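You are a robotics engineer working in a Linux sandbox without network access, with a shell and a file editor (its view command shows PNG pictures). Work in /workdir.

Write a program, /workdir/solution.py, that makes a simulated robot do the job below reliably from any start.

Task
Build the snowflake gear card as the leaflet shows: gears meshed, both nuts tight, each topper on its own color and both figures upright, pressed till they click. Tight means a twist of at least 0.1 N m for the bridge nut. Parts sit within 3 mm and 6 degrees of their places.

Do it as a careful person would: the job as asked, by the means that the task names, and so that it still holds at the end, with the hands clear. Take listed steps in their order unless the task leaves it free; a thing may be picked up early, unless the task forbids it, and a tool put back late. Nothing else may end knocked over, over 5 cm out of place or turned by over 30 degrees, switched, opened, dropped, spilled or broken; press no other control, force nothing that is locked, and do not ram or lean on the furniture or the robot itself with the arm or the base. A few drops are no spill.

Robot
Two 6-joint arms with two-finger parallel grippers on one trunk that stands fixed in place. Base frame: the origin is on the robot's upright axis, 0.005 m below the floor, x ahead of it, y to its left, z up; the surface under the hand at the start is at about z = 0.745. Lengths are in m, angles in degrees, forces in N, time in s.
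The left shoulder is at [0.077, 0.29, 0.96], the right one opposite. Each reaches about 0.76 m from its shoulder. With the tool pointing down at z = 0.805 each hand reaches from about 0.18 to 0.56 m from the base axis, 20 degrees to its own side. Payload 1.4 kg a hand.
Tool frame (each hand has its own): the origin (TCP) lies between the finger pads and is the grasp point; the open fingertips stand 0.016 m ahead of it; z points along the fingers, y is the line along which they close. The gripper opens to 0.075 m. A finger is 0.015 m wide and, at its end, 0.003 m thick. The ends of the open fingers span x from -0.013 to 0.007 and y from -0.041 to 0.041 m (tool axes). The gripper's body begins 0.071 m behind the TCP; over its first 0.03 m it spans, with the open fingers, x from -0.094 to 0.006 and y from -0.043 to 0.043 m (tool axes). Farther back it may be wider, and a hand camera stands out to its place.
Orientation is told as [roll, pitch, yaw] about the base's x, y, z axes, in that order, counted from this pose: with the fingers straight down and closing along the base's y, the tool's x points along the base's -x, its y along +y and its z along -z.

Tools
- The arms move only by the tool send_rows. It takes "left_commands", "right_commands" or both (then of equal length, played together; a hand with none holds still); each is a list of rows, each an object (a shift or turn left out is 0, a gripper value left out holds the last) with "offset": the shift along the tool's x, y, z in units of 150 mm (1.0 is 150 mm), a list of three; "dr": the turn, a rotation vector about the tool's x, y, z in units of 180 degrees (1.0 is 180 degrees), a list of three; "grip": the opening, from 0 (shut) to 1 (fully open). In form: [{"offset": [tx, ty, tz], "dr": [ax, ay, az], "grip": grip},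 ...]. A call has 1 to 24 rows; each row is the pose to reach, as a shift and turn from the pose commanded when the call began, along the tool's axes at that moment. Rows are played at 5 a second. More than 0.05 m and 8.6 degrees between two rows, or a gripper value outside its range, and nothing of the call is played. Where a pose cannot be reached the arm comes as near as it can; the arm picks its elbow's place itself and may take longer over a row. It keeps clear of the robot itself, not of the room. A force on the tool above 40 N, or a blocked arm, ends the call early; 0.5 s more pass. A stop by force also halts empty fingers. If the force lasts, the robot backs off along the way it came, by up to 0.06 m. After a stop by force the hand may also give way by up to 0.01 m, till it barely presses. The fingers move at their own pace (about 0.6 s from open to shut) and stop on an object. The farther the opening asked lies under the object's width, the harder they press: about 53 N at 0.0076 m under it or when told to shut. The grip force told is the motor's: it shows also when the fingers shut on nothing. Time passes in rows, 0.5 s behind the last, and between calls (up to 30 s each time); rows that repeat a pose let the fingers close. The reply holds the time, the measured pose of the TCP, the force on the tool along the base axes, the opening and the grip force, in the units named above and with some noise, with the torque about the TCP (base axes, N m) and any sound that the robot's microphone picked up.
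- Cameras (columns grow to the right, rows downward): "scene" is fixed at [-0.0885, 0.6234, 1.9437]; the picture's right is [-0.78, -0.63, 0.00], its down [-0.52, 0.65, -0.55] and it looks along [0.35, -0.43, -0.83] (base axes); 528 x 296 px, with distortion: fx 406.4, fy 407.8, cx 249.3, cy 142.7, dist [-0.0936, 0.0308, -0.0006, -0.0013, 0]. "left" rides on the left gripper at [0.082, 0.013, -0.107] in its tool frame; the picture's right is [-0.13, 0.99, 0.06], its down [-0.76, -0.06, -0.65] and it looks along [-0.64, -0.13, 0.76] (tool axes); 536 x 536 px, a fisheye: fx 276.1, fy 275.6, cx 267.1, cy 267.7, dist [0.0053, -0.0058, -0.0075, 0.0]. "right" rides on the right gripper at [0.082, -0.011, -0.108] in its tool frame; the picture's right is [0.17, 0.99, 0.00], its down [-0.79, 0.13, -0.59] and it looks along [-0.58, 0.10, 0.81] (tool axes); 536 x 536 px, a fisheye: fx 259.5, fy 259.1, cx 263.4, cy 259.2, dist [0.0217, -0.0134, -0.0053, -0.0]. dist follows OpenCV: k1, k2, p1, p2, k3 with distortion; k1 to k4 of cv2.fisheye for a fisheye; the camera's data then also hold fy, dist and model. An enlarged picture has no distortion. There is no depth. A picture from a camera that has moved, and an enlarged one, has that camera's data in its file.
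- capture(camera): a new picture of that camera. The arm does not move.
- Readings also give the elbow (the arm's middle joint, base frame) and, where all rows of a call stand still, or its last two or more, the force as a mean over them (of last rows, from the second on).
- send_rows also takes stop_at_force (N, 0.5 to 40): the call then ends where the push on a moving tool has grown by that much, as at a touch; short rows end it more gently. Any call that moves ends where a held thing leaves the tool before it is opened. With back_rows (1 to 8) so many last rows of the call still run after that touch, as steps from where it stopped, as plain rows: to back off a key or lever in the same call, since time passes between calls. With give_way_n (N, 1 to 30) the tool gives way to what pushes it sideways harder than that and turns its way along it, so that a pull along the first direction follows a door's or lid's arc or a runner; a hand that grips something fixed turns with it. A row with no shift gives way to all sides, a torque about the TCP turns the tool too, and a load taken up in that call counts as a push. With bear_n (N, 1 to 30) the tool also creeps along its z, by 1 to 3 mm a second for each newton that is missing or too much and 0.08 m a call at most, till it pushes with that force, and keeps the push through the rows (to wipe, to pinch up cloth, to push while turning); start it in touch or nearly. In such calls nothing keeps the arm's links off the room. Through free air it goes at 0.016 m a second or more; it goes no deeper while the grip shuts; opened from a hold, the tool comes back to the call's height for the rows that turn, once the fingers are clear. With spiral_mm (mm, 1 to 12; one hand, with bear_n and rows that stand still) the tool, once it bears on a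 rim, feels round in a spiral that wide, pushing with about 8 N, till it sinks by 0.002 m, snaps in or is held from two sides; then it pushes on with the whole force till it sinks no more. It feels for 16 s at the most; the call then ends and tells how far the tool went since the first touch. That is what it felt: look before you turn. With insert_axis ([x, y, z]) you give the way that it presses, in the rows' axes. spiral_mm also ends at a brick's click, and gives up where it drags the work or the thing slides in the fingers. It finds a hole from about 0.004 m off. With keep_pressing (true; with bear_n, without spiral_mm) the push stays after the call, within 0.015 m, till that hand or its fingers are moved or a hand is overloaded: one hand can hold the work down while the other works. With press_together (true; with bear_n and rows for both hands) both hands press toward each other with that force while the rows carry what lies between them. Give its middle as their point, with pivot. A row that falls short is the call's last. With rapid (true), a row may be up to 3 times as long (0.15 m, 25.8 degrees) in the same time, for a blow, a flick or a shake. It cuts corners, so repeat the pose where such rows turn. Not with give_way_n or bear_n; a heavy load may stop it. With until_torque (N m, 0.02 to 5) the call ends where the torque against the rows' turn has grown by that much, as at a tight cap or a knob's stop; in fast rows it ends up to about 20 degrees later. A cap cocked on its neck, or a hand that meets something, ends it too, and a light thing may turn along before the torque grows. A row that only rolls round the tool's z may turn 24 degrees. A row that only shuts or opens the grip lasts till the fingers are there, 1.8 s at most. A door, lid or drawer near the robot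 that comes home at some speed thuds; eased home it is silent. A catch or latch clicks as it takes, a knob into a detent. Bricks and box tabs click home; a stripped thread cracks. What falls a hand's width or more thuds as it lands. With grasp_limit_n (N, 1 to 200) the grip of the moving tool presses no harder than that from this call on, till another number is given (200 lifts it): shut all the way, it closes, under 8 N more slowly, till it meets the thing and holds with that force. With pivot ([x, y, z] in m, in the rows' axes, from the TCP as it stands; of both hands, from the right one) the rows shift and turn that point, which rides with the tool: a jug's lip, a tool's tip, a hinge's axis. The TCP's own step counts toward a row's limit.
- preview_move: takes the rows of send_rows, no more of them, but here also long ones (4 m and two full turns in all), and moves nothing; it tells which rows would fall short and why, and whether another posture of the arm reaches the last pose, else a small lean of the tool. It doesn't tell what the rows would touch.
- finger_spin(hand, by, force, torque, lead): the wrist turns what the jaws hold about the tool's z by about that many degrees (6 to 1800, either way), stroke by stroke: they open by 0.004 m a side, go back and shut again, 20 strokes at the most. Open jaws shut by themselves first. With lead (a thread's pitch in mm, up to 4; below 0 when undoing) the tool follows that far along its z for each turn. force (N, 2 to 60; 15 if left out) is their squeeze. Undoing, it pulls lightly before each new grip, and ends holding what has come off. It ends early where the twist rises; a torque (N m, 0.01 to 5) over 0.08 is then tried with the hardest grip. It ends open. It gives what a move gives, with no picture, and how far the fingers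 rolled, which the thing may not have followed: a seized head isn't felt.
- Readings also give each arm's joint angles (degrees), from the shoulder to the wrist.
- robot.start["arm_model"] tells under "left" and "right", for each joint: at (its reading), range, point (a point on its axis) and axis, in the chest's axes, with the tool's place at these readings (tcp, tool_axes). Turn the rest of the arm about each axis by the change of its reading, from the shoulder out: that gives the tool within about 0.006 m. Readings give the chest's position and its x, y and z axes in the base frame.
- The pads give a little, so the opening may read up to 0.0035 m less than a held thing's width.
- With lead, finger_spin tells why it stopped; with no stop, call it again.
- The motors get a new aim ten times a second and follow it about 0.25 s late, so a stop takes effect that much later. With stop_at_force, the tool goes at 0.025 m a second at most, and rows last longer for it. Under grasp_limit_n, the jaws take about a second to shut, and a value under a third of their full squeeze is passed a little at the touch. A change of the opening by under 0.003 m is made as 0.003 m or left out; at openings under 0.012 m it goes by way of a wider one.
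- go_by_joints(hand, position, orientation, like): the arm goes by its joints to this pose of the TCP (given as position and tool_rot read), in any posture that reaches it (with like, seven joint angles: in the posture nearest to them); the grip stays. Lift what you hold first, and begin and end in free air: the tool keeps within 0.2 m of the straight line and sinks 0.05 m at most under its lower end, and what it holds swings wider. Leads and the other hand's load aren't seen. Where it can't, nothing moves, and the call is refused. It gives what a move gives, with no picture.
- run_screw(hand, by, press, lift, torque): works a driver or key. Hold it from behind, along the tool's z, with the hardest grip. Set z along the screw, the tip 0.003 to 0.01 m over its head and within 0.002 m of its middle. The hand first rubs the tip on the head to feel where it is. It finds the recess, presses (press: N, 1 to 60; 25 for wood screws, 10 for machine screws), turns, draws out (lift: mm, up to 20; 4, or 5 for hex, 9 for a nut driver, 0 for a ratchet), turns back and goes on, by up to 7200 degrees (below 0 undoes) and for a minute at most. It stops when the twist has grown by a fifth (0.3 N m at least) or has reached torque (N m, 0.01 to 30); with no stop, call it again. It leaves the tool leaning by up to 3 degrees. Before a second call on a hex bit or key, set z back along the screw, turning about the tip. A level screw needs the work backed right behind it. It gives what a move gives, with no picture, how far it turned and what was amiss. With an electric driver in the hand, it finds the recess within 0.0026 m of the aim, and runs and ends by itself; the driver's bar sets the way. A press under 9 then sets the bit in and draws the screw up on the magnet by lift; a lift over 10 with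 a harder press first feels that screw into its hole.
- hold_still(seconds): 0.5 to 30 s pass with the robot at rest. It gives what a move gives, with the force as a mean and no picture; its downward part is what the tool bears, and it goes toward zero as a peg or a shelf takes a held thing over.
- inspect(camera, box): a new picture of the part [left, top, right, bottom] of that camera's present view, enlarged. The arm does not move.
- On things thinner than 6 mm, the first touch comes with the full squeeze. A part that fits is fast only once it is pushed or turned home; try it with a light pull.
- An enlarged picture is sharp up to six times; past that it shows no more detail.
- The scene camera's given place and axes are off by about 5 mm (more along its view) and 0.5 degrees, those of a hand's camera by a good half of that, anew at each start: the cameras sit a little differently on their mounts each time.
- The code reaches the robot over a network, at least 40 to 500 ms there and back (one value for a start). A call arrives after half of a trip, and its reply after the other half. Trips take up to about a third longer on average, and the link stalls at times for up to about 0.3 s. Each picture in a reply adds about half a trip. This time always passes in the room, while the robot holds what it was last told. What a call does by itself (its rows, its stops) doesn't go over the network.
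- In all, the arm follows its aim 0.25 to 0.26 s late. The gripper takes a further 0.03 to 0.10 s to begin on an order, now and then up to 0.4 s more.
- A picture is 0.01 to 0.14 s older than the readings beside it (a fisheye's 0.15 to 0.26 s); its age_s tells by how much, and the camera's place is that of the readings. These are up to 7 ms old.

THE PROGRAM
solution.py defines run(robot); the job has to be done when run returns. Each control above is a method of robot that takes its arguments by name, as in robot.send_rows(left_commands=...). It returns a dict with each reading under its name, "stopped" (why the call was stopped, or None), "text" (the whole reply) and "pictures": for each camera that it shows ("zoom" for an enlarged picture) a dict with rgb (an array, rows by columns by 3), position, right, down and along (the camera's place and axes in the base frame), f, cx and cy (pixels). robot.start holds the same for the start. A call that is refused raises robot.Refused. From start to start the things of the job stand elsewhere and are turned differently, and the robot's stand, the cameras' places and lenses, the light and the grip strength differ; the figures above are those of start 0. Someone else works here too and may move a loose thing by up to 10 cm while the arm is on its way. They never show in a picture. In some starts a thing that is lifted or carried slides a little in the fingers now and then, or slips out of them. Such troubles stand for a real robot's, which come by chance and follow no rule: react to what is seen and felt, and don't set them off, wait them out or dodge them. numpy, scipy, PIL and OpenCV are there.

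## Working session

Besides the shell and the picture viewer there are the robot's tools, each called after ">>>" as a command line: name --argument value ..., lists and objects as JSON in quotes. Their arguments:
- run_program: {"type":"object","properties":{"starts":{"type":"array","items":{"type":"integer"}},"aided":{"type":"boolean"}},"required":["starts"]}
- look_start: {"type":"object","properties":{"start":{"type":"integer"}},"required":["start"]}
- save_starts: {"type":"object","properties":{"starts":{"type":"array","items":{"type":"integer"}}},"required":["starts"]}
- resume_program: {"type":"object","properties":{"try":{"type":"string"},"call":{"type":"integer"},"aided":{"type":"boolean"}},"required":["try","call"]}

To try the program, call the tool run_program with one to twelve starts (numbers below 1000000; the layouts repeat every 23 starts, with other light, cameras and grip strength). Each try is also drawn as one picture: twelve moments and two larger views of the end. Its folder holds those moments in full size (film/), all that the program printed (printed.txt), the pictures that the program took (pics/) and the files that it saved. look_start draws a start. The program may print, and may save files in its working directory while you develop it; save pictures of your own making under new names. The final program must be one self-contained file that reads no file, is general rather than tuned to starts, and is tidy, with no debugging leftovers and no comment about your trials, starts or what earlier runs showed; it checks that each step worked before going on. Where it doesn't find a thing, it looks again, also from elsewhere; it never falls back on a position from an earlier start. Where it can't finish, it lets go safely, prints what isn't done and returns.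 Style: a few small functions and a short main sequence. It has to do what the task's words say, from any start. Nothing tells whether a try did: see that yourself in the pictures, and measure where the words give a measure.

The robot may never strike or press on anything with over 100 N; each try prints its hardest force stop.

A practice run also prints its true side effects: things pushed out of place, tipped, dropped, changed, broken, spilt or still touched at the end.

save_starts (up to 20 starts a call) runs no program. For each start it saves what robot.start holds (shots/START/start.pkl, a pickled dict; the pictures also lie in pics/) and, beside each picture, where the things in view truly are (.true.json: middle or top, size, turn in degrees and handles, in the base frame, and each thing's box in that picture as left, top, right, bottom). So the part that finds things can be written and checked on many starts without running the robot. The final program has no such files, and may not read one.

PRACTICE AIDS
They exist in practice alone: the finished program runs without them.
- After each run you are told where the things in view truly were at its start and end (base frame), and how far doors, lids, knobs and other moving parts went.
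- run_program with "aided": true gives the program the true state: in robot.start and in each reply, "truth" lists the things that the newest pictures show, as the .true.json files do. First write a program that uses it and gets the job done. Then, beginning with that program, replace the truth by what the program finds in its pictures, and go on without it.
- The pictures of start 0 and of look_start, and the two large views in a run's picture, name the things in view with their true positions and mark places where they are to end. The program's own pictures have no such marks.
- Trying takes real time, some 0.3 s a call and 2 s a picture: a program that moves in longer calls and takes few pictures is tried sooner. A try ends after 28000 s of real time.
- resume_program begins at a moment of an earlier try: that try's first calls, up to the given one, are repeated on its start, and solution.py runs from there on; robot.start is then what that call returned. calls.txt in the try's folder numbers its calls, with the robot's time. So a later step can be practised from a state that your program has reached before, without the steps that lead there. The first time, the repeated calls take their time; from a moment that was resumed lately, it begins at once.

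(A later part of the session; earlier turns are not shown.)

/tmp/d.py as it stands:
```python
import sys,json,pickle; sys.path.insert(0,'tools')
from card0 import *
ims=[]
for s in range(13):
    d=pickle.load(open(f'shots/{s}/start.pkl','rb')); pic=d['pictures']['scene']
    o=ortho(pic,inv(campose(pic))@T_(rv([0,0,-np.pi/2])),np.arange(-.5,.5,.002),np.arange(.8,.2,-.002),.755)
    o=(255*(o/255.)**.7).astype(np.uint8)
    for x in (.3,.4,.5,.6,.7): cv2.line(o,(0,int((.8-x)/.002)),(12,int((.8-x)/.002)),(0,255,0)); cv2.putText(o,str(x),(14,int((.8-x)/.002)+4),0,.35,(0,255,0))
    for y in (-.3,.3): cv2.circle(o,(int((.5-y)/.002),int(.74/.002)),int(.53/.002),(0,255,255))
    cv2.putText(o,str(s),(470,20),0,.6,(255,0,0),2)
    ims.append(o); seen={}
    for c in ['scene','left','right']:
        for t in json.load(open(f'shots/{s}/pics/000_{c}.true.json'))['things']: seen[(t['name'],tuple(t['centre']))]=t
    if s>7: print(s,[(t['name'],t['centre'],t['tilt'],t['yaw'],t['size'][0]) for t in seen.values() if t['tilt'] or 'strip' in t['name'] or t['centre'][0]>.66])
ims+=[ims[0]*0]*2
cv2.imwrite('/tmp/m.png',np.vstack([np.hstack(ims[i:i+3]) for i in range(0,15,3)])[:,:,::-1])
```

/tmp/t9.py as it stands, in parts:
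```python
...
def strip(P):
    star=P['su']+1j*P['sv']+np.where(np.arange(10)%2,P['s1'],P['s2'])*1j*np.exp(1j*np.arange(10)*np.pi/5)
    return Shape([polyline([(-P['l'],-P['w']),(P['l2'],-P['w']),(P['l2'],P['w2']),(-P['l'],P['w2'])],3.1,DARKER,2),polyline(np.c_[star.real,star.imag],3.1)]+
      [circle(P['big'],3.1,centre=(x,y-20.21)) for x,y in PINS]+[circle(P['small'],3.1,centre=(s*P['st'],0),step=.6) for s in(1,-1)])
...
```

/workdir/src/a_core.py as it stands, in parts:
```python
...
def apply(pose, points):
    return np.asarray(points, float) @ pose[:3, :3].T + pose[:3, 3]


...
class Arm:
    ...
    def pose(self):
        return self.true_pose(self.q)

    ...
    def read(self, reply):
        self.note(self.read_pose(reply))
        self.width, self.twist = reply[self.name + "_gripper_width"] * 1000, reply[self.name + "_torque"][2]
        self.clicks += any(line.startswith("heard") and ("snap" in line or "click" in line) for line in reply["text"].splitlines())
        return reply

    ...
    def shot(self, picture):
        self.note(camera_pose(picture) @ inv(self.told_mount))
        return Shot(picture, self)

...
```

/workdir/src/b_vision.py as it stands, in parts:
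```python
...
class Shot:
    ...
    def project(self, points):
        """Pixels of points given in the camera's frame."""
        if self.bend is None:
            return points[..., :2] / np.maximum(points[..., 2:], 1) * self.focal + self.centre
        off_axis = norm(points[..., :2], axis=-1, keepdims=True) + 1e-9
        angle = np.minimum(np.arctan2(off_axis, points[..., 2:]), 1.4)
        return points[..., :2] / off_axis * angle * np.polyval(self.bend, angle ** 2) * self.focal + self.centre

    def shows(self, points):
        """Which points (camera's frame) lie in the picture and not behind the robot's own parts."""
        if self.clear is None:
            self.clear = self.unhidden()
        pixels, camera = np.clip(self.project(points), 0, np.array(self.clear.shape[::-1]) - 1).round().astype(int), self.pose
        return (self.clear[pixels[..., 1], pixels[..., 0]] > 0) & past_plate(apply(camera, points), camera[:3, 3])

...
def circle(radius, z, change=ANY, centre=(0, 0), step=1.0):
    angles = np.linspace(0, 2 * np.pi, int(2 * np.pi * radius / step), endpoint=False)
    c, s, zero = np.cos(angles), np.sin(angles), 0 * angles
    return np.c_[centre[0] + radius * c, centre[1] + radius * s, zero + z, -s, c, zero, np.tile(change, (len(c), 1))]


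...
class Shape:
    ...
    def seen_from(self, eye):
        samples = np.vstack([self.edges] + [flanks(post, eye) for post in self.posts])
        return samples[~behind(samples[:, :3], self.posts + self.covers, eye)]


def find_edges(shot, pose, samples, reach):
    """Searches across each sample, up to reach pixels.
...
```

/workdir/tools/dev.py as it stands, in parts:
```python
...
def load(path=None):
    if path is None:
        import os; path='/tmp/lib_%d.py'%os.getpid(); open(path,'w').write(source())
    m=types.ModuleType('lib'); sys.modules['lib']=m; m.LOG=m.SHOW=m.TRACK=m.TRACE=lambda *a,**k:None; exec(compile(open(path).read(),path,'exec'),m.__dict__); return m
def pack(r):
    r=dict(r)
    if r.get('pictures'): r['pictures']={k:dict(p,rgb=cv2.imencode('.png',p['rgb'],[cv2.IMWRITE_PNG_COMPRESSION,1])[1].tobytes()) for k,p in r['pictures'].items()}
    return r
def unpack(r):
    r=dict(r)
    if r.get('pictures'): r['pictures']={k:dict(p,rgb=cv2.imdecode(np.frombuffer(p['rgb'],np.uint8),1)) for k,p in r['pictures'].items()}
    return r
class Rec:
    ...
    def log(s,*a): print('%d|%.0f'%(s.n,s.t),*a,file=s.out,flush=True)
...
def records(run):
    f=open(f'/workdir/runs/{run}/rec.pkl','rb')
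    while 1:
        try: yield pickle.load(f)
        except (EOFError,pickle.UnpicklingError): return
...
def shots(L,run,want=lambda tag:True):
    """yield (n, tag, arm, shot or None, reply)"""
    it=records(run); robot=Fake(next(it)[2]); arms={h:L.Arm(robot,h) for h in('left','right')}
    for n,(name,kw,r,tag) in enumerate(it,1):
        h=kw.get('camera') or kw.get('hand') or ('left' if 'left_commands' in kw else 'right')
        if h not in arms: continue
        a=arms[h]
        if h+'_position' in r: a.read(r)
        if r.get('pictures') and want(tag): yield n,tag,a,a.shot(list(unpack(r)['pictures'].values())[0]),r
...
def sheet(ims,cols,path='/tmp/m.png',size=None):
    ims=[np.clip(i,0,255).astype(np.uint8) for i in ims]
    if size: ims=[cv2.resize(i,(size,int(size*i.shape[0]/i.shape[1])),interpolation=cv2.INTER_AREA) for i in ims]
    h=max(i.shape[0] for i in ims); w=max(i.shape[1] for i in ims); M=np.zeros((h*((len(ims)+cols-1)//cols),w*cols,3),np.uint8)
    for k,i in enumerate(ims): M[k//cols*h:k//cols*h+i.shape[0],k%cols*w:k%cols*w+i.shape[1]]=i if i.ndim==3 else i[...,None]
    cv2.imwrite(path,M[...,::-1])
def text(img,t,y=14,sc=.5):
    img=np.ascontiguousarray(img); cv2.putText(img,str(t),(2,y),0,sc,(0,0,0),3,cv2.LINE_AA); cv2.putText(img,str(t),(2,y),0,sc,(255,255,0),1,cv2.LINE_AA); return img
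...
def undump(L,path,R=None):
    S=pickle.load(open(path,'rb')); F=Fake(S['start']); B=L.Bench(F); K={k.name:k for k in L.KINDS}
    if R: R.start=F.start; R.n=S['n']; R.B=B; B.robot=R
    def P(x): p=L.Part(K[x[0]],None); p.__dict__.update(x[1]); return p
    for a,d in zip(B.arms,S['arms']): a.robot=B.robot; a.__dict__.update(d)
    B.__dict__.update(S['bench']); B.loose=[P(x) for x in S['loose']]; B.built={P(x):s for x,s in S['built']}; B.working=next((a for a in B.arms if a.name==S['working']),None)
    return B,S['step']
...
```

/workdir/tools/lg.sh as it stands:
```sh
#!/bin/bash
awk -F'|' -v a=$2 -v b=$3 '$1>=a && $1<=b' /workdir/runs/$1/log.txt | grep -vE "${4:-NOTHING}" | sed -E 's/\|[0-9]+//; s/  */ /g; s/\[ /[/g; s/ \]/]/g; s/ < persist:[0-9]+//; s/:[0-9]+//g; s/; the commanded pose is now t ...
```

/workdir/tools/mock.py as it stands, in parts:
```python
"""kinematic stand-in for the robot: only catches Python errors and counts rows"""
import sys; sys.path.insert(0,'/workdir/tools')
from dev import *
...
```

```bash
cd /workdir && cat >> tools/dev.py <<'EOF'
def replay(L,run,ns=None,first=0):
    """yield (n, bench at the step's start with the arms of call n, shot)"""
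    states={int(f.split('_')[-1][:-4]):f for f in glob.glob(f'/workdir/runs/{run}/state_*.pkl')}; B=None; it=records(run); next(it)
    if first: B,_=undump(L,states[first])
    for n,(name,kw,r,tag) in enumerate(it,first+1):
        if B:
            for a in B.arms:
                if a.name+'_position' in r: a.read(r)
            if r.get('pictures') and (ns is None or n in ns):
                s=next(a for a in B.arms if a.name==kw['camera']).shot(list(unpack(r)['pictures'].values())[0]); s.truth=r.get('truth'); yield n,B,s
        if n in states: B,_=undump(L,states[n])
        if ns is not None and n>max(ns,default=0): return
def loglines(run): return [(int(l.split('|')[0]),l.split(' ',1)[1].strip()) for l in open(f'/workdir/runs/{run}/log.txt') if l[0].isdigit() and ' ' in l]
EOF
cat > /tmp/c1.py <<'EOF'
import sys; sys.path.insert(0,'/workdir/tools')
from dev import *
L=load(); from lib import *
ims=[]
for st,ns in((0,[321]),(2,[327,422,500]),(6,[290,556]),(7,[327,389,717,793]),(8,[329]),(1,[749])):
    for n,B,s in replay(L,f'032_start{st}',ns):
        T,sh=fit(s,CARD,inv(s.pose)@B.card,B.unit,(6,4,2,2),(9,9,3,.02,.02,.1)); size=np.diag([B.unit]*3+[1])
        S=CARD.seen_from(inv(T)[:3,3]/B.unit); S=S[s.shows(apply(T@size,S[:,:3]))]; e,nr,g,_=find_edges(s,T@size,S,2); px=s.project(apply(T@size,S[:,:3])); ok=(abs(((px-e)*nr).sum(1))<.8)&(g>1)
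        im=s.rgb.copy()
        for p,o in zip(px,ok): cv2.circle(im,tuple(int(v*8) for v in p),7,(0,255,0) if o else (255,0,255),-1,cv2.LINE_AA,3)
        ims.append(text(im[:400,40:490][::-1,::-1],f'{st} {n} {sh:.2f} {len(S)} {(inv(B.card)@s.pose@T)[:3,3]}'))
sheet(ims,4)
EOF
python /tmp/c1.py
```

```text
(no output)
```

View /tmp/m.png

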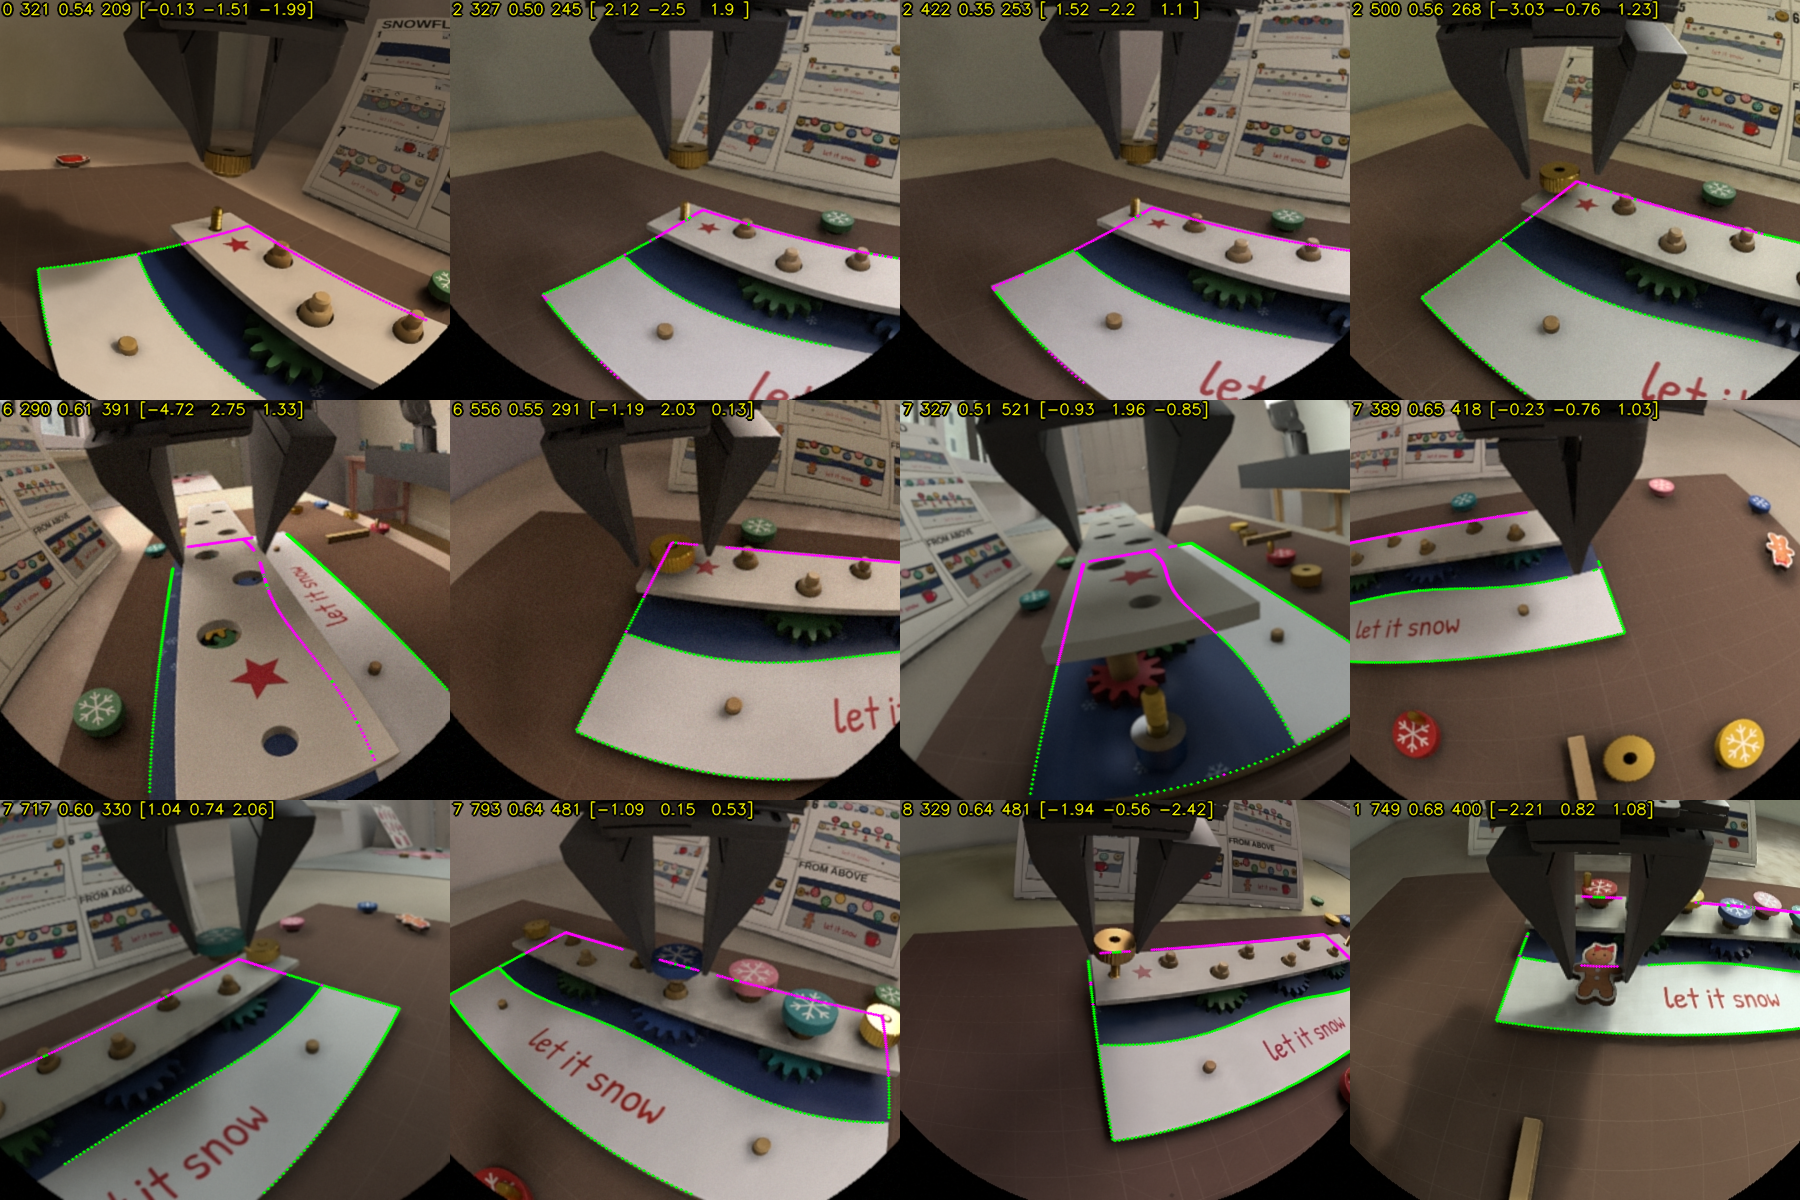

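```bash
cd /workdir && tools/lg.sh 032_start3 288 372 ' card 0' | head -60; echo; tools/lg.sh 032_start10 318 640 ' card 0|lower|seen' | head -70
```

```text
288 at [-0.51 -2.12 0.27] -0.07
288 ON after 2
290 track 0.75 5 [1.17 0.5 0.16] [0.22 -0.26 -0.] tilt 0.0
290 FREE True [-0.97 0.79 0.43] [-0.02 -0.14 -0.03]
291 === STEP 8 bridge strip cpu 38
293 track 0.92 5 [-0.45 0.96 -0.53] [-0.26 -0.28 0.01] tilt 0.6
293 WAY strip inf 13.6
293 PICK strip None 6.4 right lean 35 [390.84 -6.09 762.2]
295 track 0.88 5 [0.12 0.58 -0.7] [0.31 0.32 -0.2] tilt 0.2
297 lower 13 [-0.21 -0.14 0.14] bias [0. 0. 0.]
298 gripped 42.9 of 43.9 [-0.14 -0.25 0.13]
300 track 0.76 5 [-0.32 0.88 0.61] [-0.26 -0.06 -0.09] tilt 0.3
300 seen [205.76 -89.17 38.92] [0.05 -0.29 61.54]
300 carry 1.7
302 track 0.78 5 [0.39 0.32 0.03] [-0.04 -0.13 -0.08] tilt 0.2
302 seen [1.56 0.42 26.13] [0.04 0.15 -0.02]
303 lower 25 [-0.24 0.59 2.45] bias [-0. -0. -2.5]
305 track 0.80 5 [0.66 0.42 0.15] [-0.09 0.11 -0.02] tilt 0.1
305 FREE True [0.98 0.61 2.7] [0.11 -0.06 -0.05]
310 track 0.94 3 [0.66 -2.55 -4.22] [0.05 -0.14 0.18] tilt 0.3
310 WAY strip 9.1 inf
310 PICK strip None 9.1 left lean 40 [456. 207.58 749.7]
312 track 0.88 5 [0.57 -0.8 0.49] [-0.12 0.15 0.09] tilt 0.1
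314 lower 13 [-0.88 0.16 0.58] bias [0. 0. 0.]
315 gripped 42.9 of 43.9 [-0.22 -0.01 0.79]
316 TEXT stopped in row 6 (left hand): the held thing left the tool
318 TROUBLE 0 play < follow < glide < lift < pick < fit_part stopped in row 6 (left hand): the held thing left the tool
330 track 0.95 3 [-3.67 0.55 -0.67] [0.04 -0.1 -0.1] tilt 0.2
330 WAY strip 9.3 inf
330 PICK strip None 9.3 left lean 40 [452.89 207.33 749.52]
332 track 0.91 5 [0.19 -0.43 0.71] [-0.17 0.06 0.06] tilt 0.1
334 lower 13 [0.61 -0.33 0.2] bias [0. 0. 0.]
335 gripped 42.8 of 43.9 [0.7 -0.36 0.2]
337 track 0.78 5 [0.95 -0.49 0.33] [0.06 -0.01 0.01] tilt 0.4
337 seen [-207.45 -95.78 8.42] [0.14 0.49 119.96]
337 carry 2.4
341 track 0.67 5 [0.22 0.17 0.21] [-0.17 0.06 0.05] tilt 0.6
341 seen [0.1 -2.57 36.72] [-0.51 0.55 0.39]
344 track 0.67 5 [-0.03 -0.01 -0.02] [0.08 0. -0.02] tilt 0.8
344 seen [-5.23 -0.83 19.51] [-1.02 0.76 0.29]
345 at [-3. -0.32 2.11] 0.01
346 at [-1.21 3.14 -1.4] -0.02
346 ON after 0
348 track 0.65 5 [-0.15 -0.07 0.37] [-0.38 0.3 -0.16] tilt 0.3
348 FREE True [-1.15 2.99 -1.04] [-0.18 0.05 0.04]
349 TROUBLE 1 fit_part the part does not sit right
361 track 0.83 5 [-1.69 -0.59 -0.45] [-0.34 0.06 -0.22] tilt 0.0
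361 WAY strip 8.4 inf
361 PICK strip None 8.4 left lean 35 [573.75 9.72 769.21]
363 track 0.74 5 [0.54 -0.4 0.18] [0.3 0.03 -0.07] tilt 0.3
365 lower 13 [-0.09 -0.74 0.97] bias [0. 0. 0.]
366 gripped 42.8 of 43.9 [0.11 -0.79 0.43]
368 track 0.66 5 [-0.13 -0.06 0.13] [-0.47 0.09 0.04] tilt 0.8
368 seen [-0.47 -0.51 23.36] [-1.61 0.47 -0.08]
368 carry 1.0
370 TROUBLE 2 find_card < fit_part the card is not to be seen
370 carry 0.9
371 TEXT stopped in row 9 (left hand): the held thing left the tool

319 track 0.80 5 [0.1 0.15 0.13] [0.16 -0.36 1.27] tilt 0.0
319 FREE True [-0.63 0.67 0.77] [0.19 -0.26 -0.13]
320 === STEP 8 bridge strip cpu 42
322 track 0.16 3 [-2.14 7.36 -4.23] [3.08 -0.3 2.1] tilt 15.6
322 TROUBLE 0 sight < examine < clear_the_way < fit_part the part is not where it was
382 SURVEY [] {'topper': -1} ['yellow', 'green', 'blue', 'red', 'teal']
385 track 0.93 3 [0.39 1.31 1.15] [-1.96 -0.42 -0.07] tilt 7.2
385 WAY strip 15.4 11.7
385 PICK strip None 15.4 right lean -40 [317.26 -57.44 747.69]
387 track 0.87 5 [-2.55 -0.35 -0.32] [1.89 0.16 0.24] tilt 5.4
393 gripped 32.8 of 40.9 [1.7 -0.16 6.8]
395 track 0.81 5 [-1.45 1.25 -0.34] [-1.08 -0.16 -2.45] tilt 6.4
395 carry 2.1
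396 TEXT right hand out of reach, approached as far as the arm can: row 13 (row 13: joint 4 at its end (1 is at the shoulder); short by 0.007 m and 5.
398 TROUBLE 1 play < follow < swing < swing < travel < carry < fit_part out of reach
398 carry inf
404 TEXT right hand out of reach, approached as far as the arm can: row 4 (row 4: joint 4 at its end (1 is at the shoulder); short by 0.009 m and 0.0 
414 track 0.13 3 [3.41 -1.15 -4.05] [1.07 5.14 -2.6] tilt 6.0
414 TROUBLE 2 sight < examine < clear_the_way < fit_part the part is not where it was
474 SURVEY [('strip', None)] {'topper': -1} ['yellow', 'green', 'blue', 'teal', 'red']
477 track 0.93 3 [-0.46 1.34 0.58] [-0.41 -0.26 -0.15] tilt 6.5
477 WAY strip 20.8 7.6
477 PICK strip None 2.6 left lean 10 [318.69 -43.76 748.18]
482 track 0.96 3 [0.04 -3.11 -2.21] [-0.88 0.64 -0.19] tilt 6.7
485 gripped 39.8 of 40.9 [0.61 -0.76 0.25]
487 track 0.91 3 [0.66 -0.31 0.26] [-0.02 -0.04 -0.41] tilt 6.6
487 carry 1.2
489 track 0.94 3 [-0.28 -0.02 0.02] [-0.09 0.01 -0.02] tilt 0.5
492 track 0.99 3 [-0.08 0.56 -1.04] [0.71 0.19 0.08] tilt 0.6
492 FREE True [0.49 0.83 -0.92] [0.64 -0.11 -0.03]
495 track 0.96 3 [0.03 -0.81 0.2] [-0.65 -0.17 -0.01] tilt 0.3
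495 WAY strip 5.8 inf
495 PICK strip None 5.8 left lean 30 [493.03 218.41 747.17]
497 track 0.86 5 [-0.24 -0.01 -0.99] [-0.08 0.33 0.11] tilt 0.1
501 gripped 39.8 of 40.9 [0.68 0.68 1.29]
502 TEXT stopped in row 6 (left hand): the held thing left the tool
504 TROUBLE 3 play < follow < glide < lift < pick < fit_part stopped in row 6 (left hand): the held thing left the tool
516 track 0.96 3 [-2.14 0.88 0.65] [-0.11 -0.31 -0.3] tilt 0.3
516 WAY strip 6.3 inf
516 PICK strip None 6.3 left lean 45 [490.66 219.28 746.83]
518 track 0.95 3 [0.23 -0.44 -0.2] [0.54 0.15 0.2] tilt 0.4
521 gripped 39.8 of 40.9 [0.34 -0.72 0.61]
523 track 0.82 3 [0.55 -0.66 0.33] [0.12 -0.06 -0.21] tilt 0.5
523 carry 1.1
526 carry 0.9
529 track 0.83 3 [-0.13 0.23 -0.17] [0.04 -0.09 0.01] tilt 0.4
532 track 0.85 3 [0.12 0.14 -0.25] [0.44 -0.17 0.05] tilt 0.5
532 FREE True [0.7 0.7 -0.96] [0.47 -0.2 -0.05]
545 track 0.97 3 [-0.99 0.81 -0.08] [-0.24 -0.06 -0.24] tilt 0.3
545 WAY strip 6.3 inf
545 PICK strip None 6.3 left lean 35 [492.24 219.92 746.85]
547 track 0.87 5 [1.01 -0.73 -0.09] [-0.2 0.15 0.09] tilt 0.1
550 gripped 39.8 of 40.9 [-0.78 0.59 0.84]
552 track 0.74 5 [0.63 0.5 0.43] [0.54 -0.15 -0.1] tilt 0.7
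552 carry 0.9
555 carry 1.0
558 track 0.75 5 [0.02 0.07 -0.13] [0. 0.07 -0.] tilt 0.5
561 track 0.78 5 [0.29 0.49 -0.48] [0.45 0.05 0.04] tilt 0.3
561 FREE True [0.97 0.97 -0.67] [0.3 -0.18 0.06]
574 track 0.96 3 [-1.24 0.66 -0.24] [-0.32 -0.03 -0.13] tilt 0.2
574 WAY strip 6.0 inf
574 PICK strip None 6.0 left lean 40 [492.24 220.05 746.99]
576 track 0.92 3 [0.72 -0.54 -0.54] [0.25 0.11 0.13] tilt 0.2
579 gripped 39.8 of 40.9 [0.88 -0.69 1.04]
581 track 0.80 5 [1.38 -0.89 0.67] [-0.09 -0.09 0.03] tilt 0.2
581 carry 1.0
584 carry 0.9
587 track 0.81 5 [-0.16 0.05 0.12] [-0.21 -0.02 0.01] tilt 0.5
590 track 0.84 5 [0.01 0.05 -0.43] [0.38 -0.05 0.05] tilt 0.4
590 FREE True [-0.24 0.77 -1.01] [0.33 -0.19 0.04]
```

```bash
cd /workdir && cat > tools/show.py <<'EOF'
import sys,glob; sys.path.insert(0,'/workdir/tools')
from dev import *
# show.py size run:lo:hi ...
size=int(sys.argv[1]); F=[]
for a in sys.argv[2:]:
    run,lo,hi=a.split(':'); F+=[(run,f) for f in sorted(glob.glob(f'/workdir/runs/{run}/show/*.jpg')) if int(lo)<=int(f[-8:-4])<=int(hi)]
sheet([text(cv2.imread(f)[...,::-1],r[9:],45,.7) for r,f in F],min(len(F),1800//size),size=size); print(len(F))
EOF
python tools/show.py 300 032_start3:288:372 032_start10:318:640
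```

```text
56
```

View /tmp/m.png

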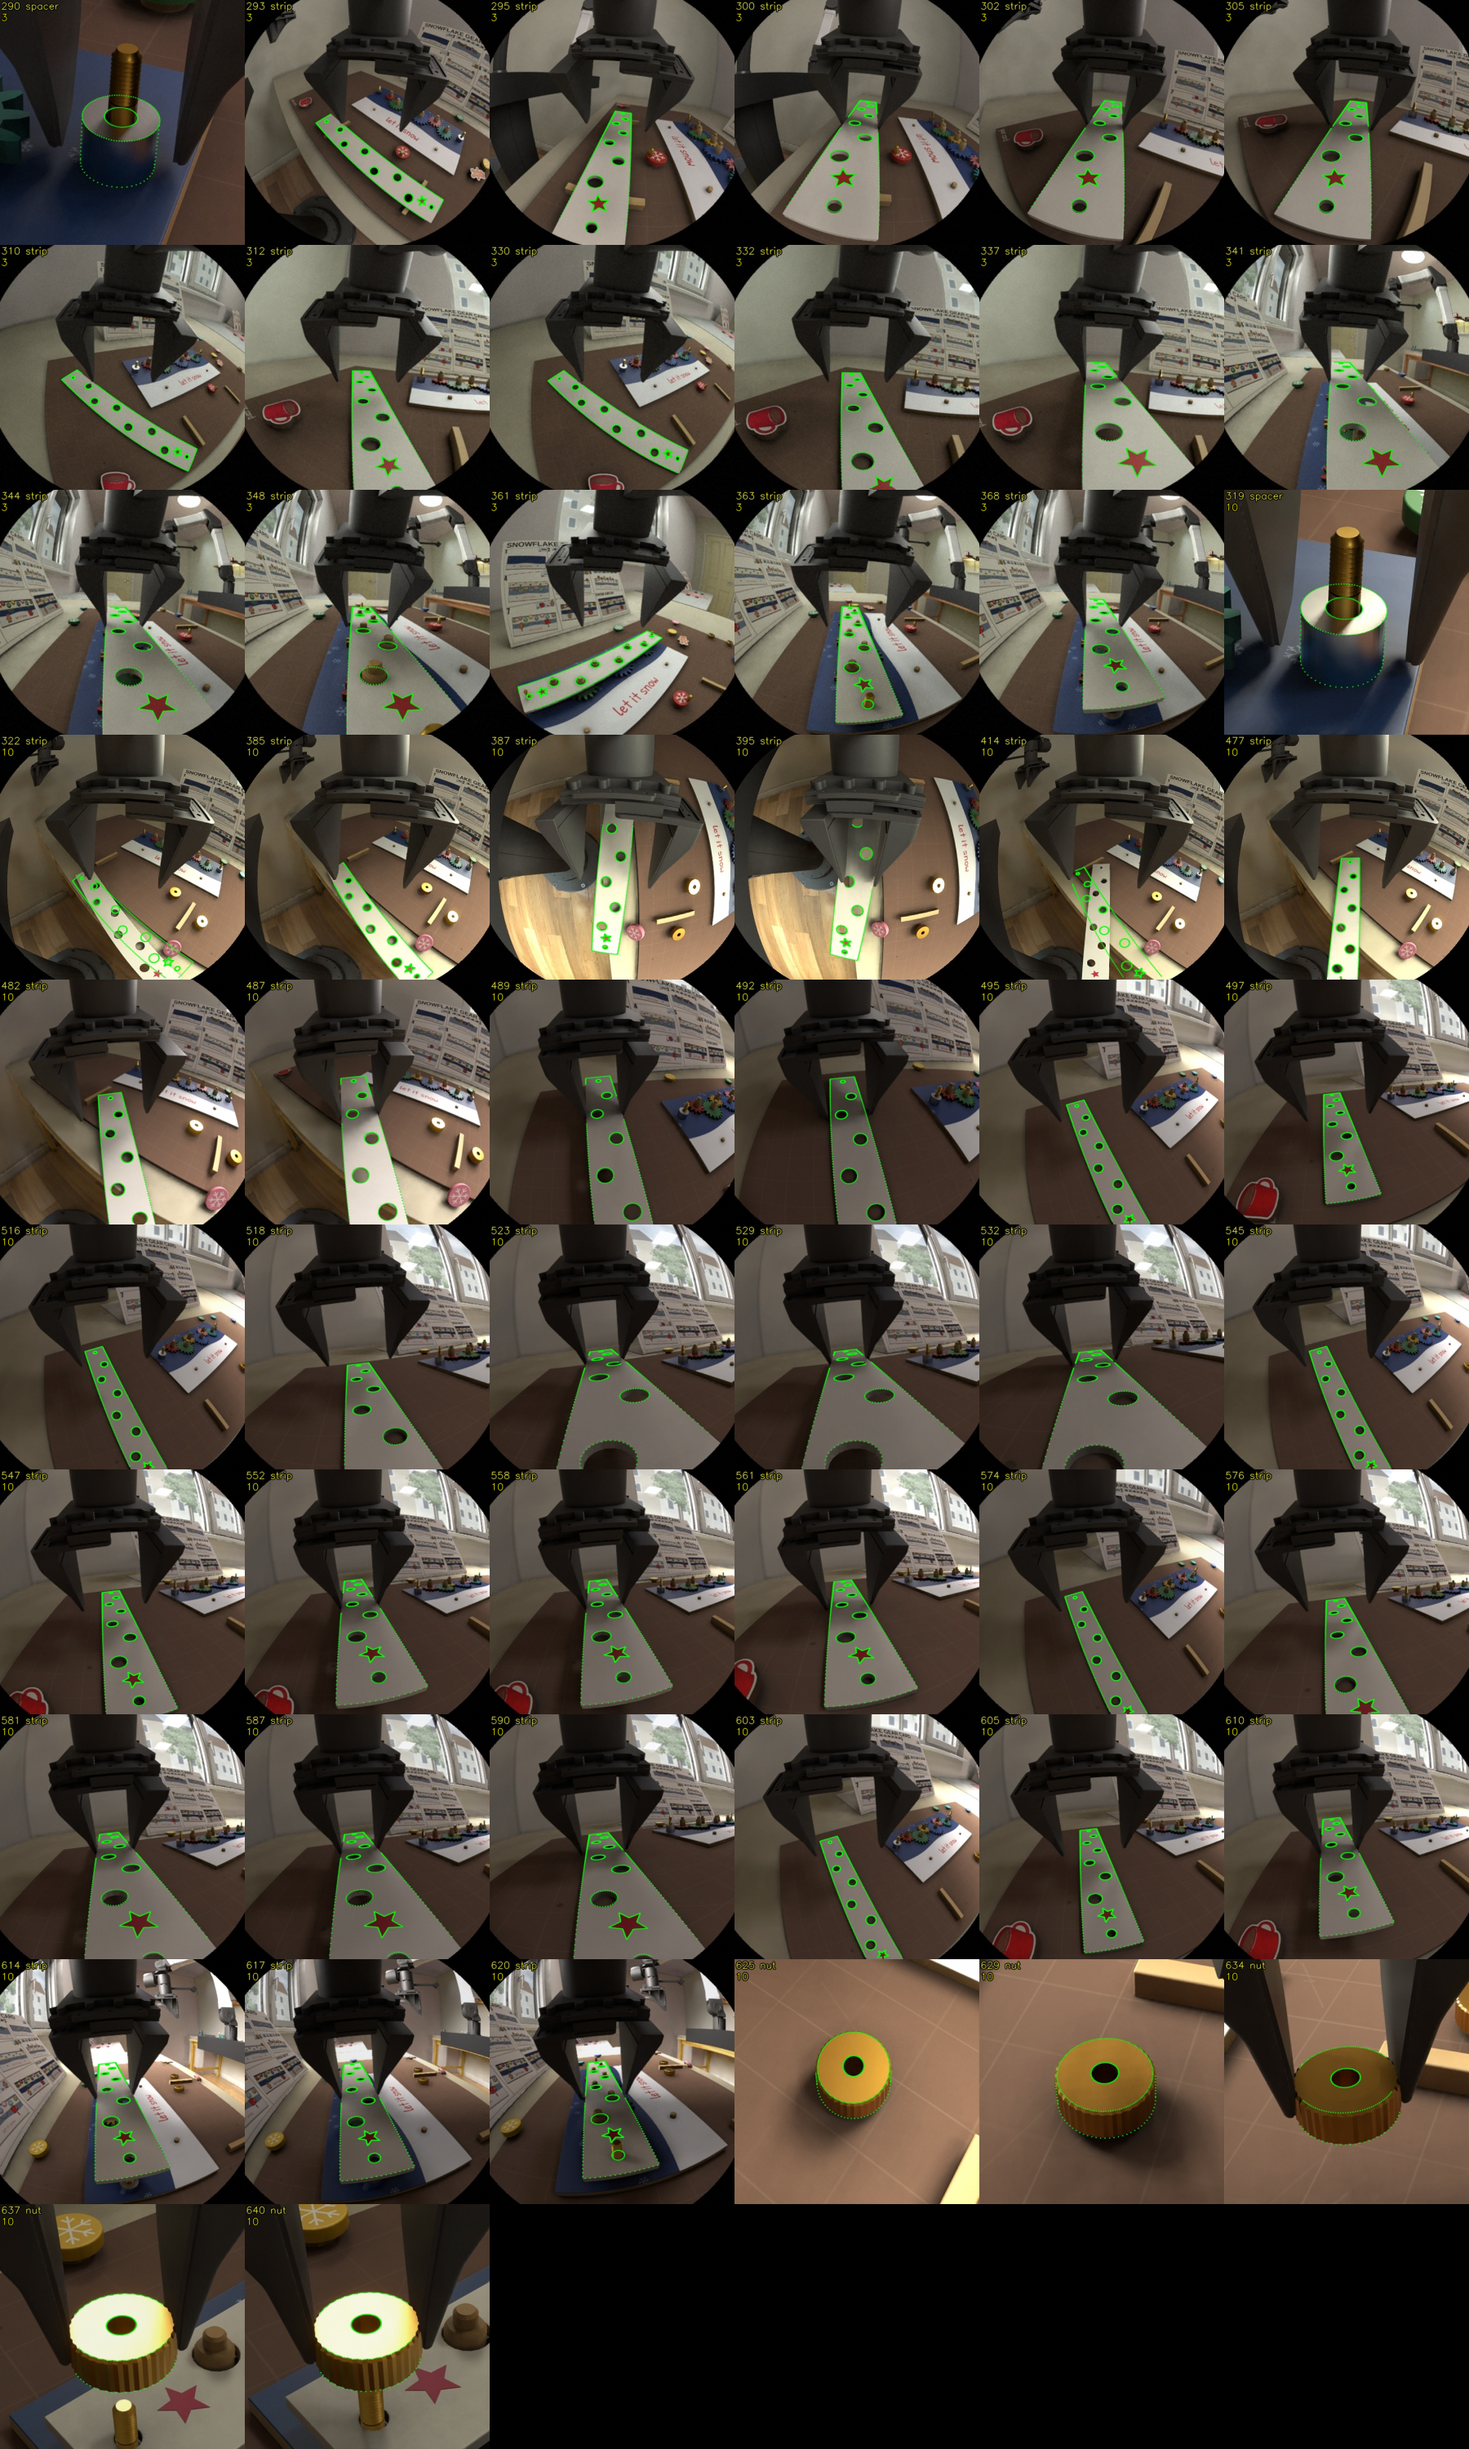

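```bash
cd /workdir && tools/lg.sh 032_start10 388 397 'track'; cat > tools/rep.py <<'EOF'
import sys; sys.path.insert(0,'/workdir/tools')
from dev import *
run=sys.argv[1]; h=sys.argv[2]; lo,hi=map(int,sys.argv[3:5]); what=sys.argv[5:]
for n,(name,kw,r,tag) in enumerate(records(run)):
    if n>hi: break
    if n<lo: continue
    if h+'_position' in r: print(n,name,len(kw.get(h+'_commands',[])),r['time_s'],r[h+'_position'],r[h+'_joint angles'],'w',r[h+'_gripper_width'],r[h+'_grip_force'],'F',r[h+'_wrist_force'],'tz',r[h+'_torque'][2])
    for t in r.get('truth') or []:
        if any(w in t['name'] for w in what): print(n,{k:v for k,v in t.items() if k not in('box','boxes')})
EOF
python tools/rep.py 032_start10 right 387 396 strip | cut -c1-260; python tools/rep.py 032_start10 left 500 503 | cut -c1-200;  python tools/rep.py 032_start3 left 315 316| cut -c1-200; python tools/rep.py 032_start3 left 369 371| cut -c1-200; W=330 tools/lg.sh 032_start0 660 670; python tools/rep.py 032_start0 right 661 668 | cut -c1-200; tools/lg.sh 032_start10 200 214 'track|card'; tools/lg.sh 032_start11 283 285;  tools/lg.sh 032_start11 345 354; tools/lg.sh 032_start4 205 217; tools/lg.sh 032_start5 535 545;  python tools/show.py 450 032_start10:395:395 032_start10:213:213 032_start11:283:285 032_start11:349:354 032_start5:545:545 032_start4:217:217 032_start2:302:304
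```

```text
389 lower 13 [0.44 1.49 6.25] bias [0. 0. 0.]
390 lower 13 [0.07 0.66 5.43] bias [-0.26 -0.89 -3.75]
391 lower 13 [-0.8 -0.73 5.71] bias [-0.3 -1.29 -7.01]
392 lower 13 [-0.87 -0.85 6.38] bias [0.18 -0.85 -10.44]
393 gripped 32.8 of 40.9 [1.7 -0.16 6.8]
395 seen [-1.29 -255.65 7.26] [1.18 -9.25 163.08]
395 carry 2.1
396 TEXT right hand out of reach, approached as far as the arm can: row 13 (row 13: joint 4 at its end (1 is at the shoulder); short by 0.007 m and 5.
387 {'name': 'white bridge strip', 'centre': [0.31, -0.055, 0.743], 'size': [0.273, 0.041, 0.004], 'yaw': 83.0, 'tilt': 7, 'foot_top_z': [0.736, 0.75]}
388 send_rows 4 706.6 [0.2975, -0.0485, 0.7634] [57.6, 69.4, 0.0, 61.6, 79.5, 109.2, -15.8] w 0.0562 0.1 F [-1.3, -2.9, 1.9] tz 0.0
388 {'name': 'white bridge strip', 'centre': [0.31, -0.055, 0.743], 'size': [0.273, 0.041, 0.004], 'yaw': 83.0, 'tilt': 7, 'foot_top_z': [0.736, 0.75]}
389 send_rows 9 709.0 [0.2968, -0.0497, 0.7554] [57.5, 71.3, 0.0, 60.3, 80.0, 109.0, -15.9] w 0.0562 0.1 F [-2.9, -3.3, 3.3] tz 0.05
389 {'name': 'white bridge strip', 'centre': [0.31, -0.055, 0.743], 'size': [0.273, 0.041, 0.004], 'yaw': 83.0, 'tilt': 7, 'foot_top_z': [0.736, 0.75]}
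390 send_rows 9 711.5 [0.2963, -0.0505, 0.755] [57.6, 71.0, 0.0, 61.0, 79.4, 109.1, -15.9] w 0.0562 0.0 F [-3.6, -5.3, 5.6] tz 0.03
390 {'name': 'white bridge strip', 'centre': [0.31, -0.055, 0.743], 'size': [0.273, 0.041, 0.004], 'yaw': 83.0, 'tilt': 7, 'foot_top_z': [0.736, 0.75]}
391 send_rows 9 714.0 [0.2955, -0.052, 0.7549] [57.5, 71.1, 0.0, 61.2, 79.7, 108.9, -16.1] w 0.0558 0.0 F [-5.0, -5.3, 6.3] tz 0.1
391 {'name': 'white bridge strip', 'centre': [0.31, -0.055, 0.743], 'size': [0.273, 0.041, 0.004], 'yaw': 83.0, 'tilt': 7, 'foot_top_z': [0.736, 0.75]}
392 send_rows 9 716.4 [0.2954, -0.0522, 0.7554] [57.5, 71.5, 0.0, 60.3, 80.5, 109.0, -15.9] w 0.0558 0.0 F [-3.3, -3.4, 7.7] tz 0.25
392 {'name': 'white bridge strip', 'centre': [0.31, -0.055, 0.743], 'size': [0.273, 0.041, 0.004], 'yaw': 83.0, 'tilt': 7, 'foot_top_z': [0.736, 0.75]}
393 send_rows 1 718.0 [0.2986, -0.0519, 0.7561] [57.3, 71.5, 0.0, 60.0, 80.3, 109.3, -15.9] w 0.0328 50.1 F [-1.4, -0.9, 6.0] tz -0.04
393 {'name': 'white bridge strip', 'centre': [0.309, -0.054, 0.743], 'size': [0.273, 0.041, 0.004], 'yaw': 80.0, 'tilt': 7, 'foot_top_z': [0.735, 0.75]}
394 send_rows 6 720.0 [0.2988, -0.053, 0.7828] [57.2, 67.7, 0.0, 61.2, 83.0, 109.4, -16.0] w 0.0328 50.4 F [-0.8, -1.9, -1.2] tz -0.04
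394 {'name': 'white bridge strip', 'centre': [0.309, -0.055, 0.768], 'size': [0.273, 0.041, 0.004], 'yaw': 80.0, 'tilt': 7, 'foot_top_z': [0.76, 0.776]}
395 {'name': 'white bridge strip', 'centre': [0.309, -0.055, 0.768], 'size': [0.273, 0.041, 0.004], 'yaw': 80.0, 'tilt': 7, 'foot_top_z': [0.76, 0.776]}
396 send_rows 24 724.1 [0.3087, -0.0389, 0.822] [52.1, 61.5, 0.0, 57.5, 85.1, 101.9, -2.1] w 0.0328 49.8 F [1.3, 1.6, -3.2] tz 0.08
396 {'name': 'white bridge strip', 'centre': [0.322, -0.039, 0.807], 'size': [0.273, 0.041, 0.004], 'yaw': 61.0, 'tilt': 16, 'foot_top_z': [0.772, 0.842]}
500 send_rows 9 922.3 [0.4382, 0.2143, 0.7629] [13.7, 29.0, 0.0, 126.7, -6.0, 96.2, 15.1] w 0.0511 0.1 F [-0.8, -1.3, 5.0] tz 0.01
501 send_rows 1 923.9 [0.4384, 0.2148, 0.7628] [13.8, 29.0, 0.0, 126.7, -6.0, 96.4, 15.2] w 0.0398 49.9 F [0.2, -0.9, 4.4] tz -0.01
502 send_rows 6 926.3 [0.4392, 0.2135, 0.7942] [13.9, 23.6, 0.0, 125.5, 0.4, 96.4, 15.2] w 0.0 38.3 F [0.2, -0.2, 0.6] tz -0.01
503 go_by_joints 0 927.1 [0.4392, 0.2135, 0.7942] [13.9, 23.5, 0.0, 125.5, 0.4, 96.4, 15.2] w 0.0 38.7 F [0.2, -0.5, -0.5] tz -0.02
315 send_rows 1 636.1 [0.4414, 0.1968, 0.7605] [24.8, 34.7, 0.0, 118.4, 7.0, 125.1, 54.8] w 0.0429 52.0 F [0.9, -1.0, 3.1] tz -0.02
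316 send_rows 6 638.3 [0.442, 0.197, 0.7903] [24.7, 29.8, 0.0, 117.4, 12.7, 125.1, 54.8] w 0.0 40.2 F [0.7, 0.4, 0.9] tz 0.0
369 send_rows 3 749.5 [0.5653, 0.0521, 0.8173] [21.1, 66.9, 0.0, 39.7, 56.5, 60.6, -57.5] w 0.0428 51.4 F [5.5, -1.5, -1.8] tz -0.03
371 send_rows 24 753.1 [0.5498, 0.0797, 0.8326] [21.4, 56.1, 0.0, 56.1, 48.3, 71.6, -38.0] w 0.0 39.8 F [0.2, 1.0, -0.5] tz -0.12
663 at [0.65 -1.08 -2.53] -0.04
664 at [0.98 -1.21 -2.22] 0.18
665 at [1.03 -1.1 -2.32] 0.26
666 at [1.07 -1.38 -2.22] 0.26
667 at [1.28 -1.66 -3.05] 0.35
668 TEXT right hand out of reach, approached as far as the arm can: row 1 (row 1: the arm can't take that pose from this posture; short by 0.0 m and 3.0 degrees)
670 TROUBLE 0 play < grip < run_down < tighten out of reach
661 go_by_joints 0 1141.5 [0.5109, -0.0808, 0.7972] [25.5, 59.3, 0.0, 56.6, 52.3, 92.9, 16.1] w 0.0241 52.8 F [0.2, 0.7, -0.6] tz -0.01
662 send_rows 0 1143.1 [0.511, -0.0808, 0.7972] [25.5, 59.3, 0.0, 56.6, 52.3, 92.9, 16.1] w 0.0241 52.6 F [-1.0, 0.6, -0.3] tz 0.0
663 send_rows 2 1144.2 [0.5114, -0.0815, 0.7975] [25.4, 58.6, 0.0, 57.9, 51.1, 92.9, 16.1] w 0.0241 52.8 F [3.2, 2.7, 0.1] tz -0.04
664 send_rows 2 1145.1 [0.5112, -0.0819, 0.7978] [25.3, 58.6, 0.0, 58.0, 51.2, 93.2, 17.8] w 0.0241 52.8 F [4.0, 1.6, 0.7] tz 0.18
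665 send_rows 2 1146.1 [0.5112, -0.082, 0.7977] [25.3, 58.6, 0.0, 58.0, 51.4, 93.7, 20.1] w 0.0241 52.5 F [4.1, 2.0, 0.2] tz 0.26
666 send_rows 2 1147.0 [0.5108, -0.0821, 0.7978] [25.2, 58.3, 0.0, 58.5, 51.2, 94.1, 23.0] w 0.0241 53.1 F [9.2, 4.0, 0.5] tz 0.26
667 send_rows 2 1148.0 [0.5104, -0.0823, 0.7969] [25.1, 58.3, 0.0, 58.6, 51.4, 94.5, 25.5] w 0.0241 53.2 F [-6.7, -3.0, 0.6] tz 0.35
668 send_rows 1 1149.8 [0.5101, -0.081, 0.7971] [25.3, 58.3, 0.0, 58.5, 51.4, 94.5, 25.3] w 0.0392 0.0 F [-0.2, -0.4, 0.4] tz -0.04
200 at [3.52 4.8 11.48] 0.01
201 at [5.2 3.83 13.26] -0.04
204 seen [-3.59 -2.23 13.2] [-0.22 0.78 -0.2]
205 at [-0.43 3.27 10.39] -0.01
206 at [2.99 7.19 12.34] -0.06
209 seen [-1.64 -4.16 13.9] [-0.21 0.82 -0.36]
210 at [-0.36 -0.81 2.57] -0.03
211 at [3.63 2.09 0.84] -0.07
211 ON after 2
213 FREE True [3.46 0.05 -0.05] [-0.04 -0.1 -0.81]
214 TROUBLE 0 fit_part < fit_gear the part does not sit right
283 track 0.95 3 [0.8 2.58 2.33] [8.71 -6.71 -0.] tilt 8.4
283 WAY spacer 9.8 inf
283 PICK spacer None 9.8 right lean -25 [188.96 -218.44 756.08]
285 track 0.48 3 [-0.55 0.04 1.16] [-2.16 2.57 0.] tilt 5.2
285 TROUBLE 0 sight < pick < fit_part the part is not where it was
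345 SURVEY [('gingerbread man', None)] {} ['blue', 'green', 'yellow', 'teal', 'pink', 'red']
347 track 0.95 3 [-0.37 1.35 3.6] [4.61 -3.5 0.] tilt 0.2
347 WAY spacer 7.4 inf
347 PICK spacer None 7.4 right lean -20 [187.1 -219.72 757.32]
349 track 0.98 3 [2.17 1.62 -0.45] [2.02 -7.92 -0.] tilt 8.1
351 lower 18 [-0.96 -0.11 0.4] bias [0. 0. 0.]
352 gripped 13.3 of 15.4 [-1.35 -0.17 0.21]
354 track 0.20 3 [-0.04 0.51 1.72] [0.94 -0.26 0.] tilt 9.0
354 TROUBLE 1 look < pick < fit_part the part is not in the hand as it should be
354 carry 0.3
205 track 0.93 3 [-0.57 0.53 -1.49] [-0.03 0.16 0.03] tilt 1.0
205 seen [-240.27 34.01 17.3] [0.73 0.41 -29.05]
205 carry 0.5
207 card 0.92 [0.32 1.72 -0.13] tilt 0.2
208 track 0.96 3 [0.03 -0.03 -0.03] [0.05 -0.02 0.03] tilt 0.4
208 seen [-0.86 -1.93 29.94] [0.41 0.06 0.22]
210 card 0.93 [-0.42 -0.24 -0.66] tilt 0.3
211 track 0.97 3 [0. 0.01 -0.] [0.04 0.01 0.03] tilt 0.2
211 seen [2.17 -0.07 21.3] [0. -0.41 -0.14]
212 at [1.21 -1.28 0.4] 0.05
212 ON after 0
214 track 0.95 3 [0.3 0.09 -0.28] [0.2 -0.16 0.13] tilt 0.1
214 FREE True [-0.29 -1.46 0.12] [0.03 -0.11 0.04]
215 === STEP 4 pink gear cpu 37
217 track 0.92 5 [7.47 1.29 -8.64] [0.4 0.24 0.07] tilt 0.8
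217 WAY pink gear inf inf
217 PICK pink gear None inf left lean -45 [732.95 323.33 748.23]
217 TROUBLE 0 pick < fit_part < fit_gear the part cannot be taken
535 at [3.21 -1.1 1.31] -0.13
536 card 0.86 [-0.13 -1.33 0.9] tilt 0.3
537 nut 0.66 [0. 0.16 0.68] [508.27 -132.18]
538 at [-0.21 0.66 -1.08] -0.06
541 at [-0.66 -1.87 -1.8] 0.07
543 at [4.19 -2.74 -1.29] -0.01
544 card 0.83 [1.36 -1.71 -1.27] tilt 0.4
545 nut 0.20 [-0.04 0.8 1.71] [505.13 -133.85]
545 TROUBLE 0 nut_height < run_down < tighten the nut is not on its stud
10
```

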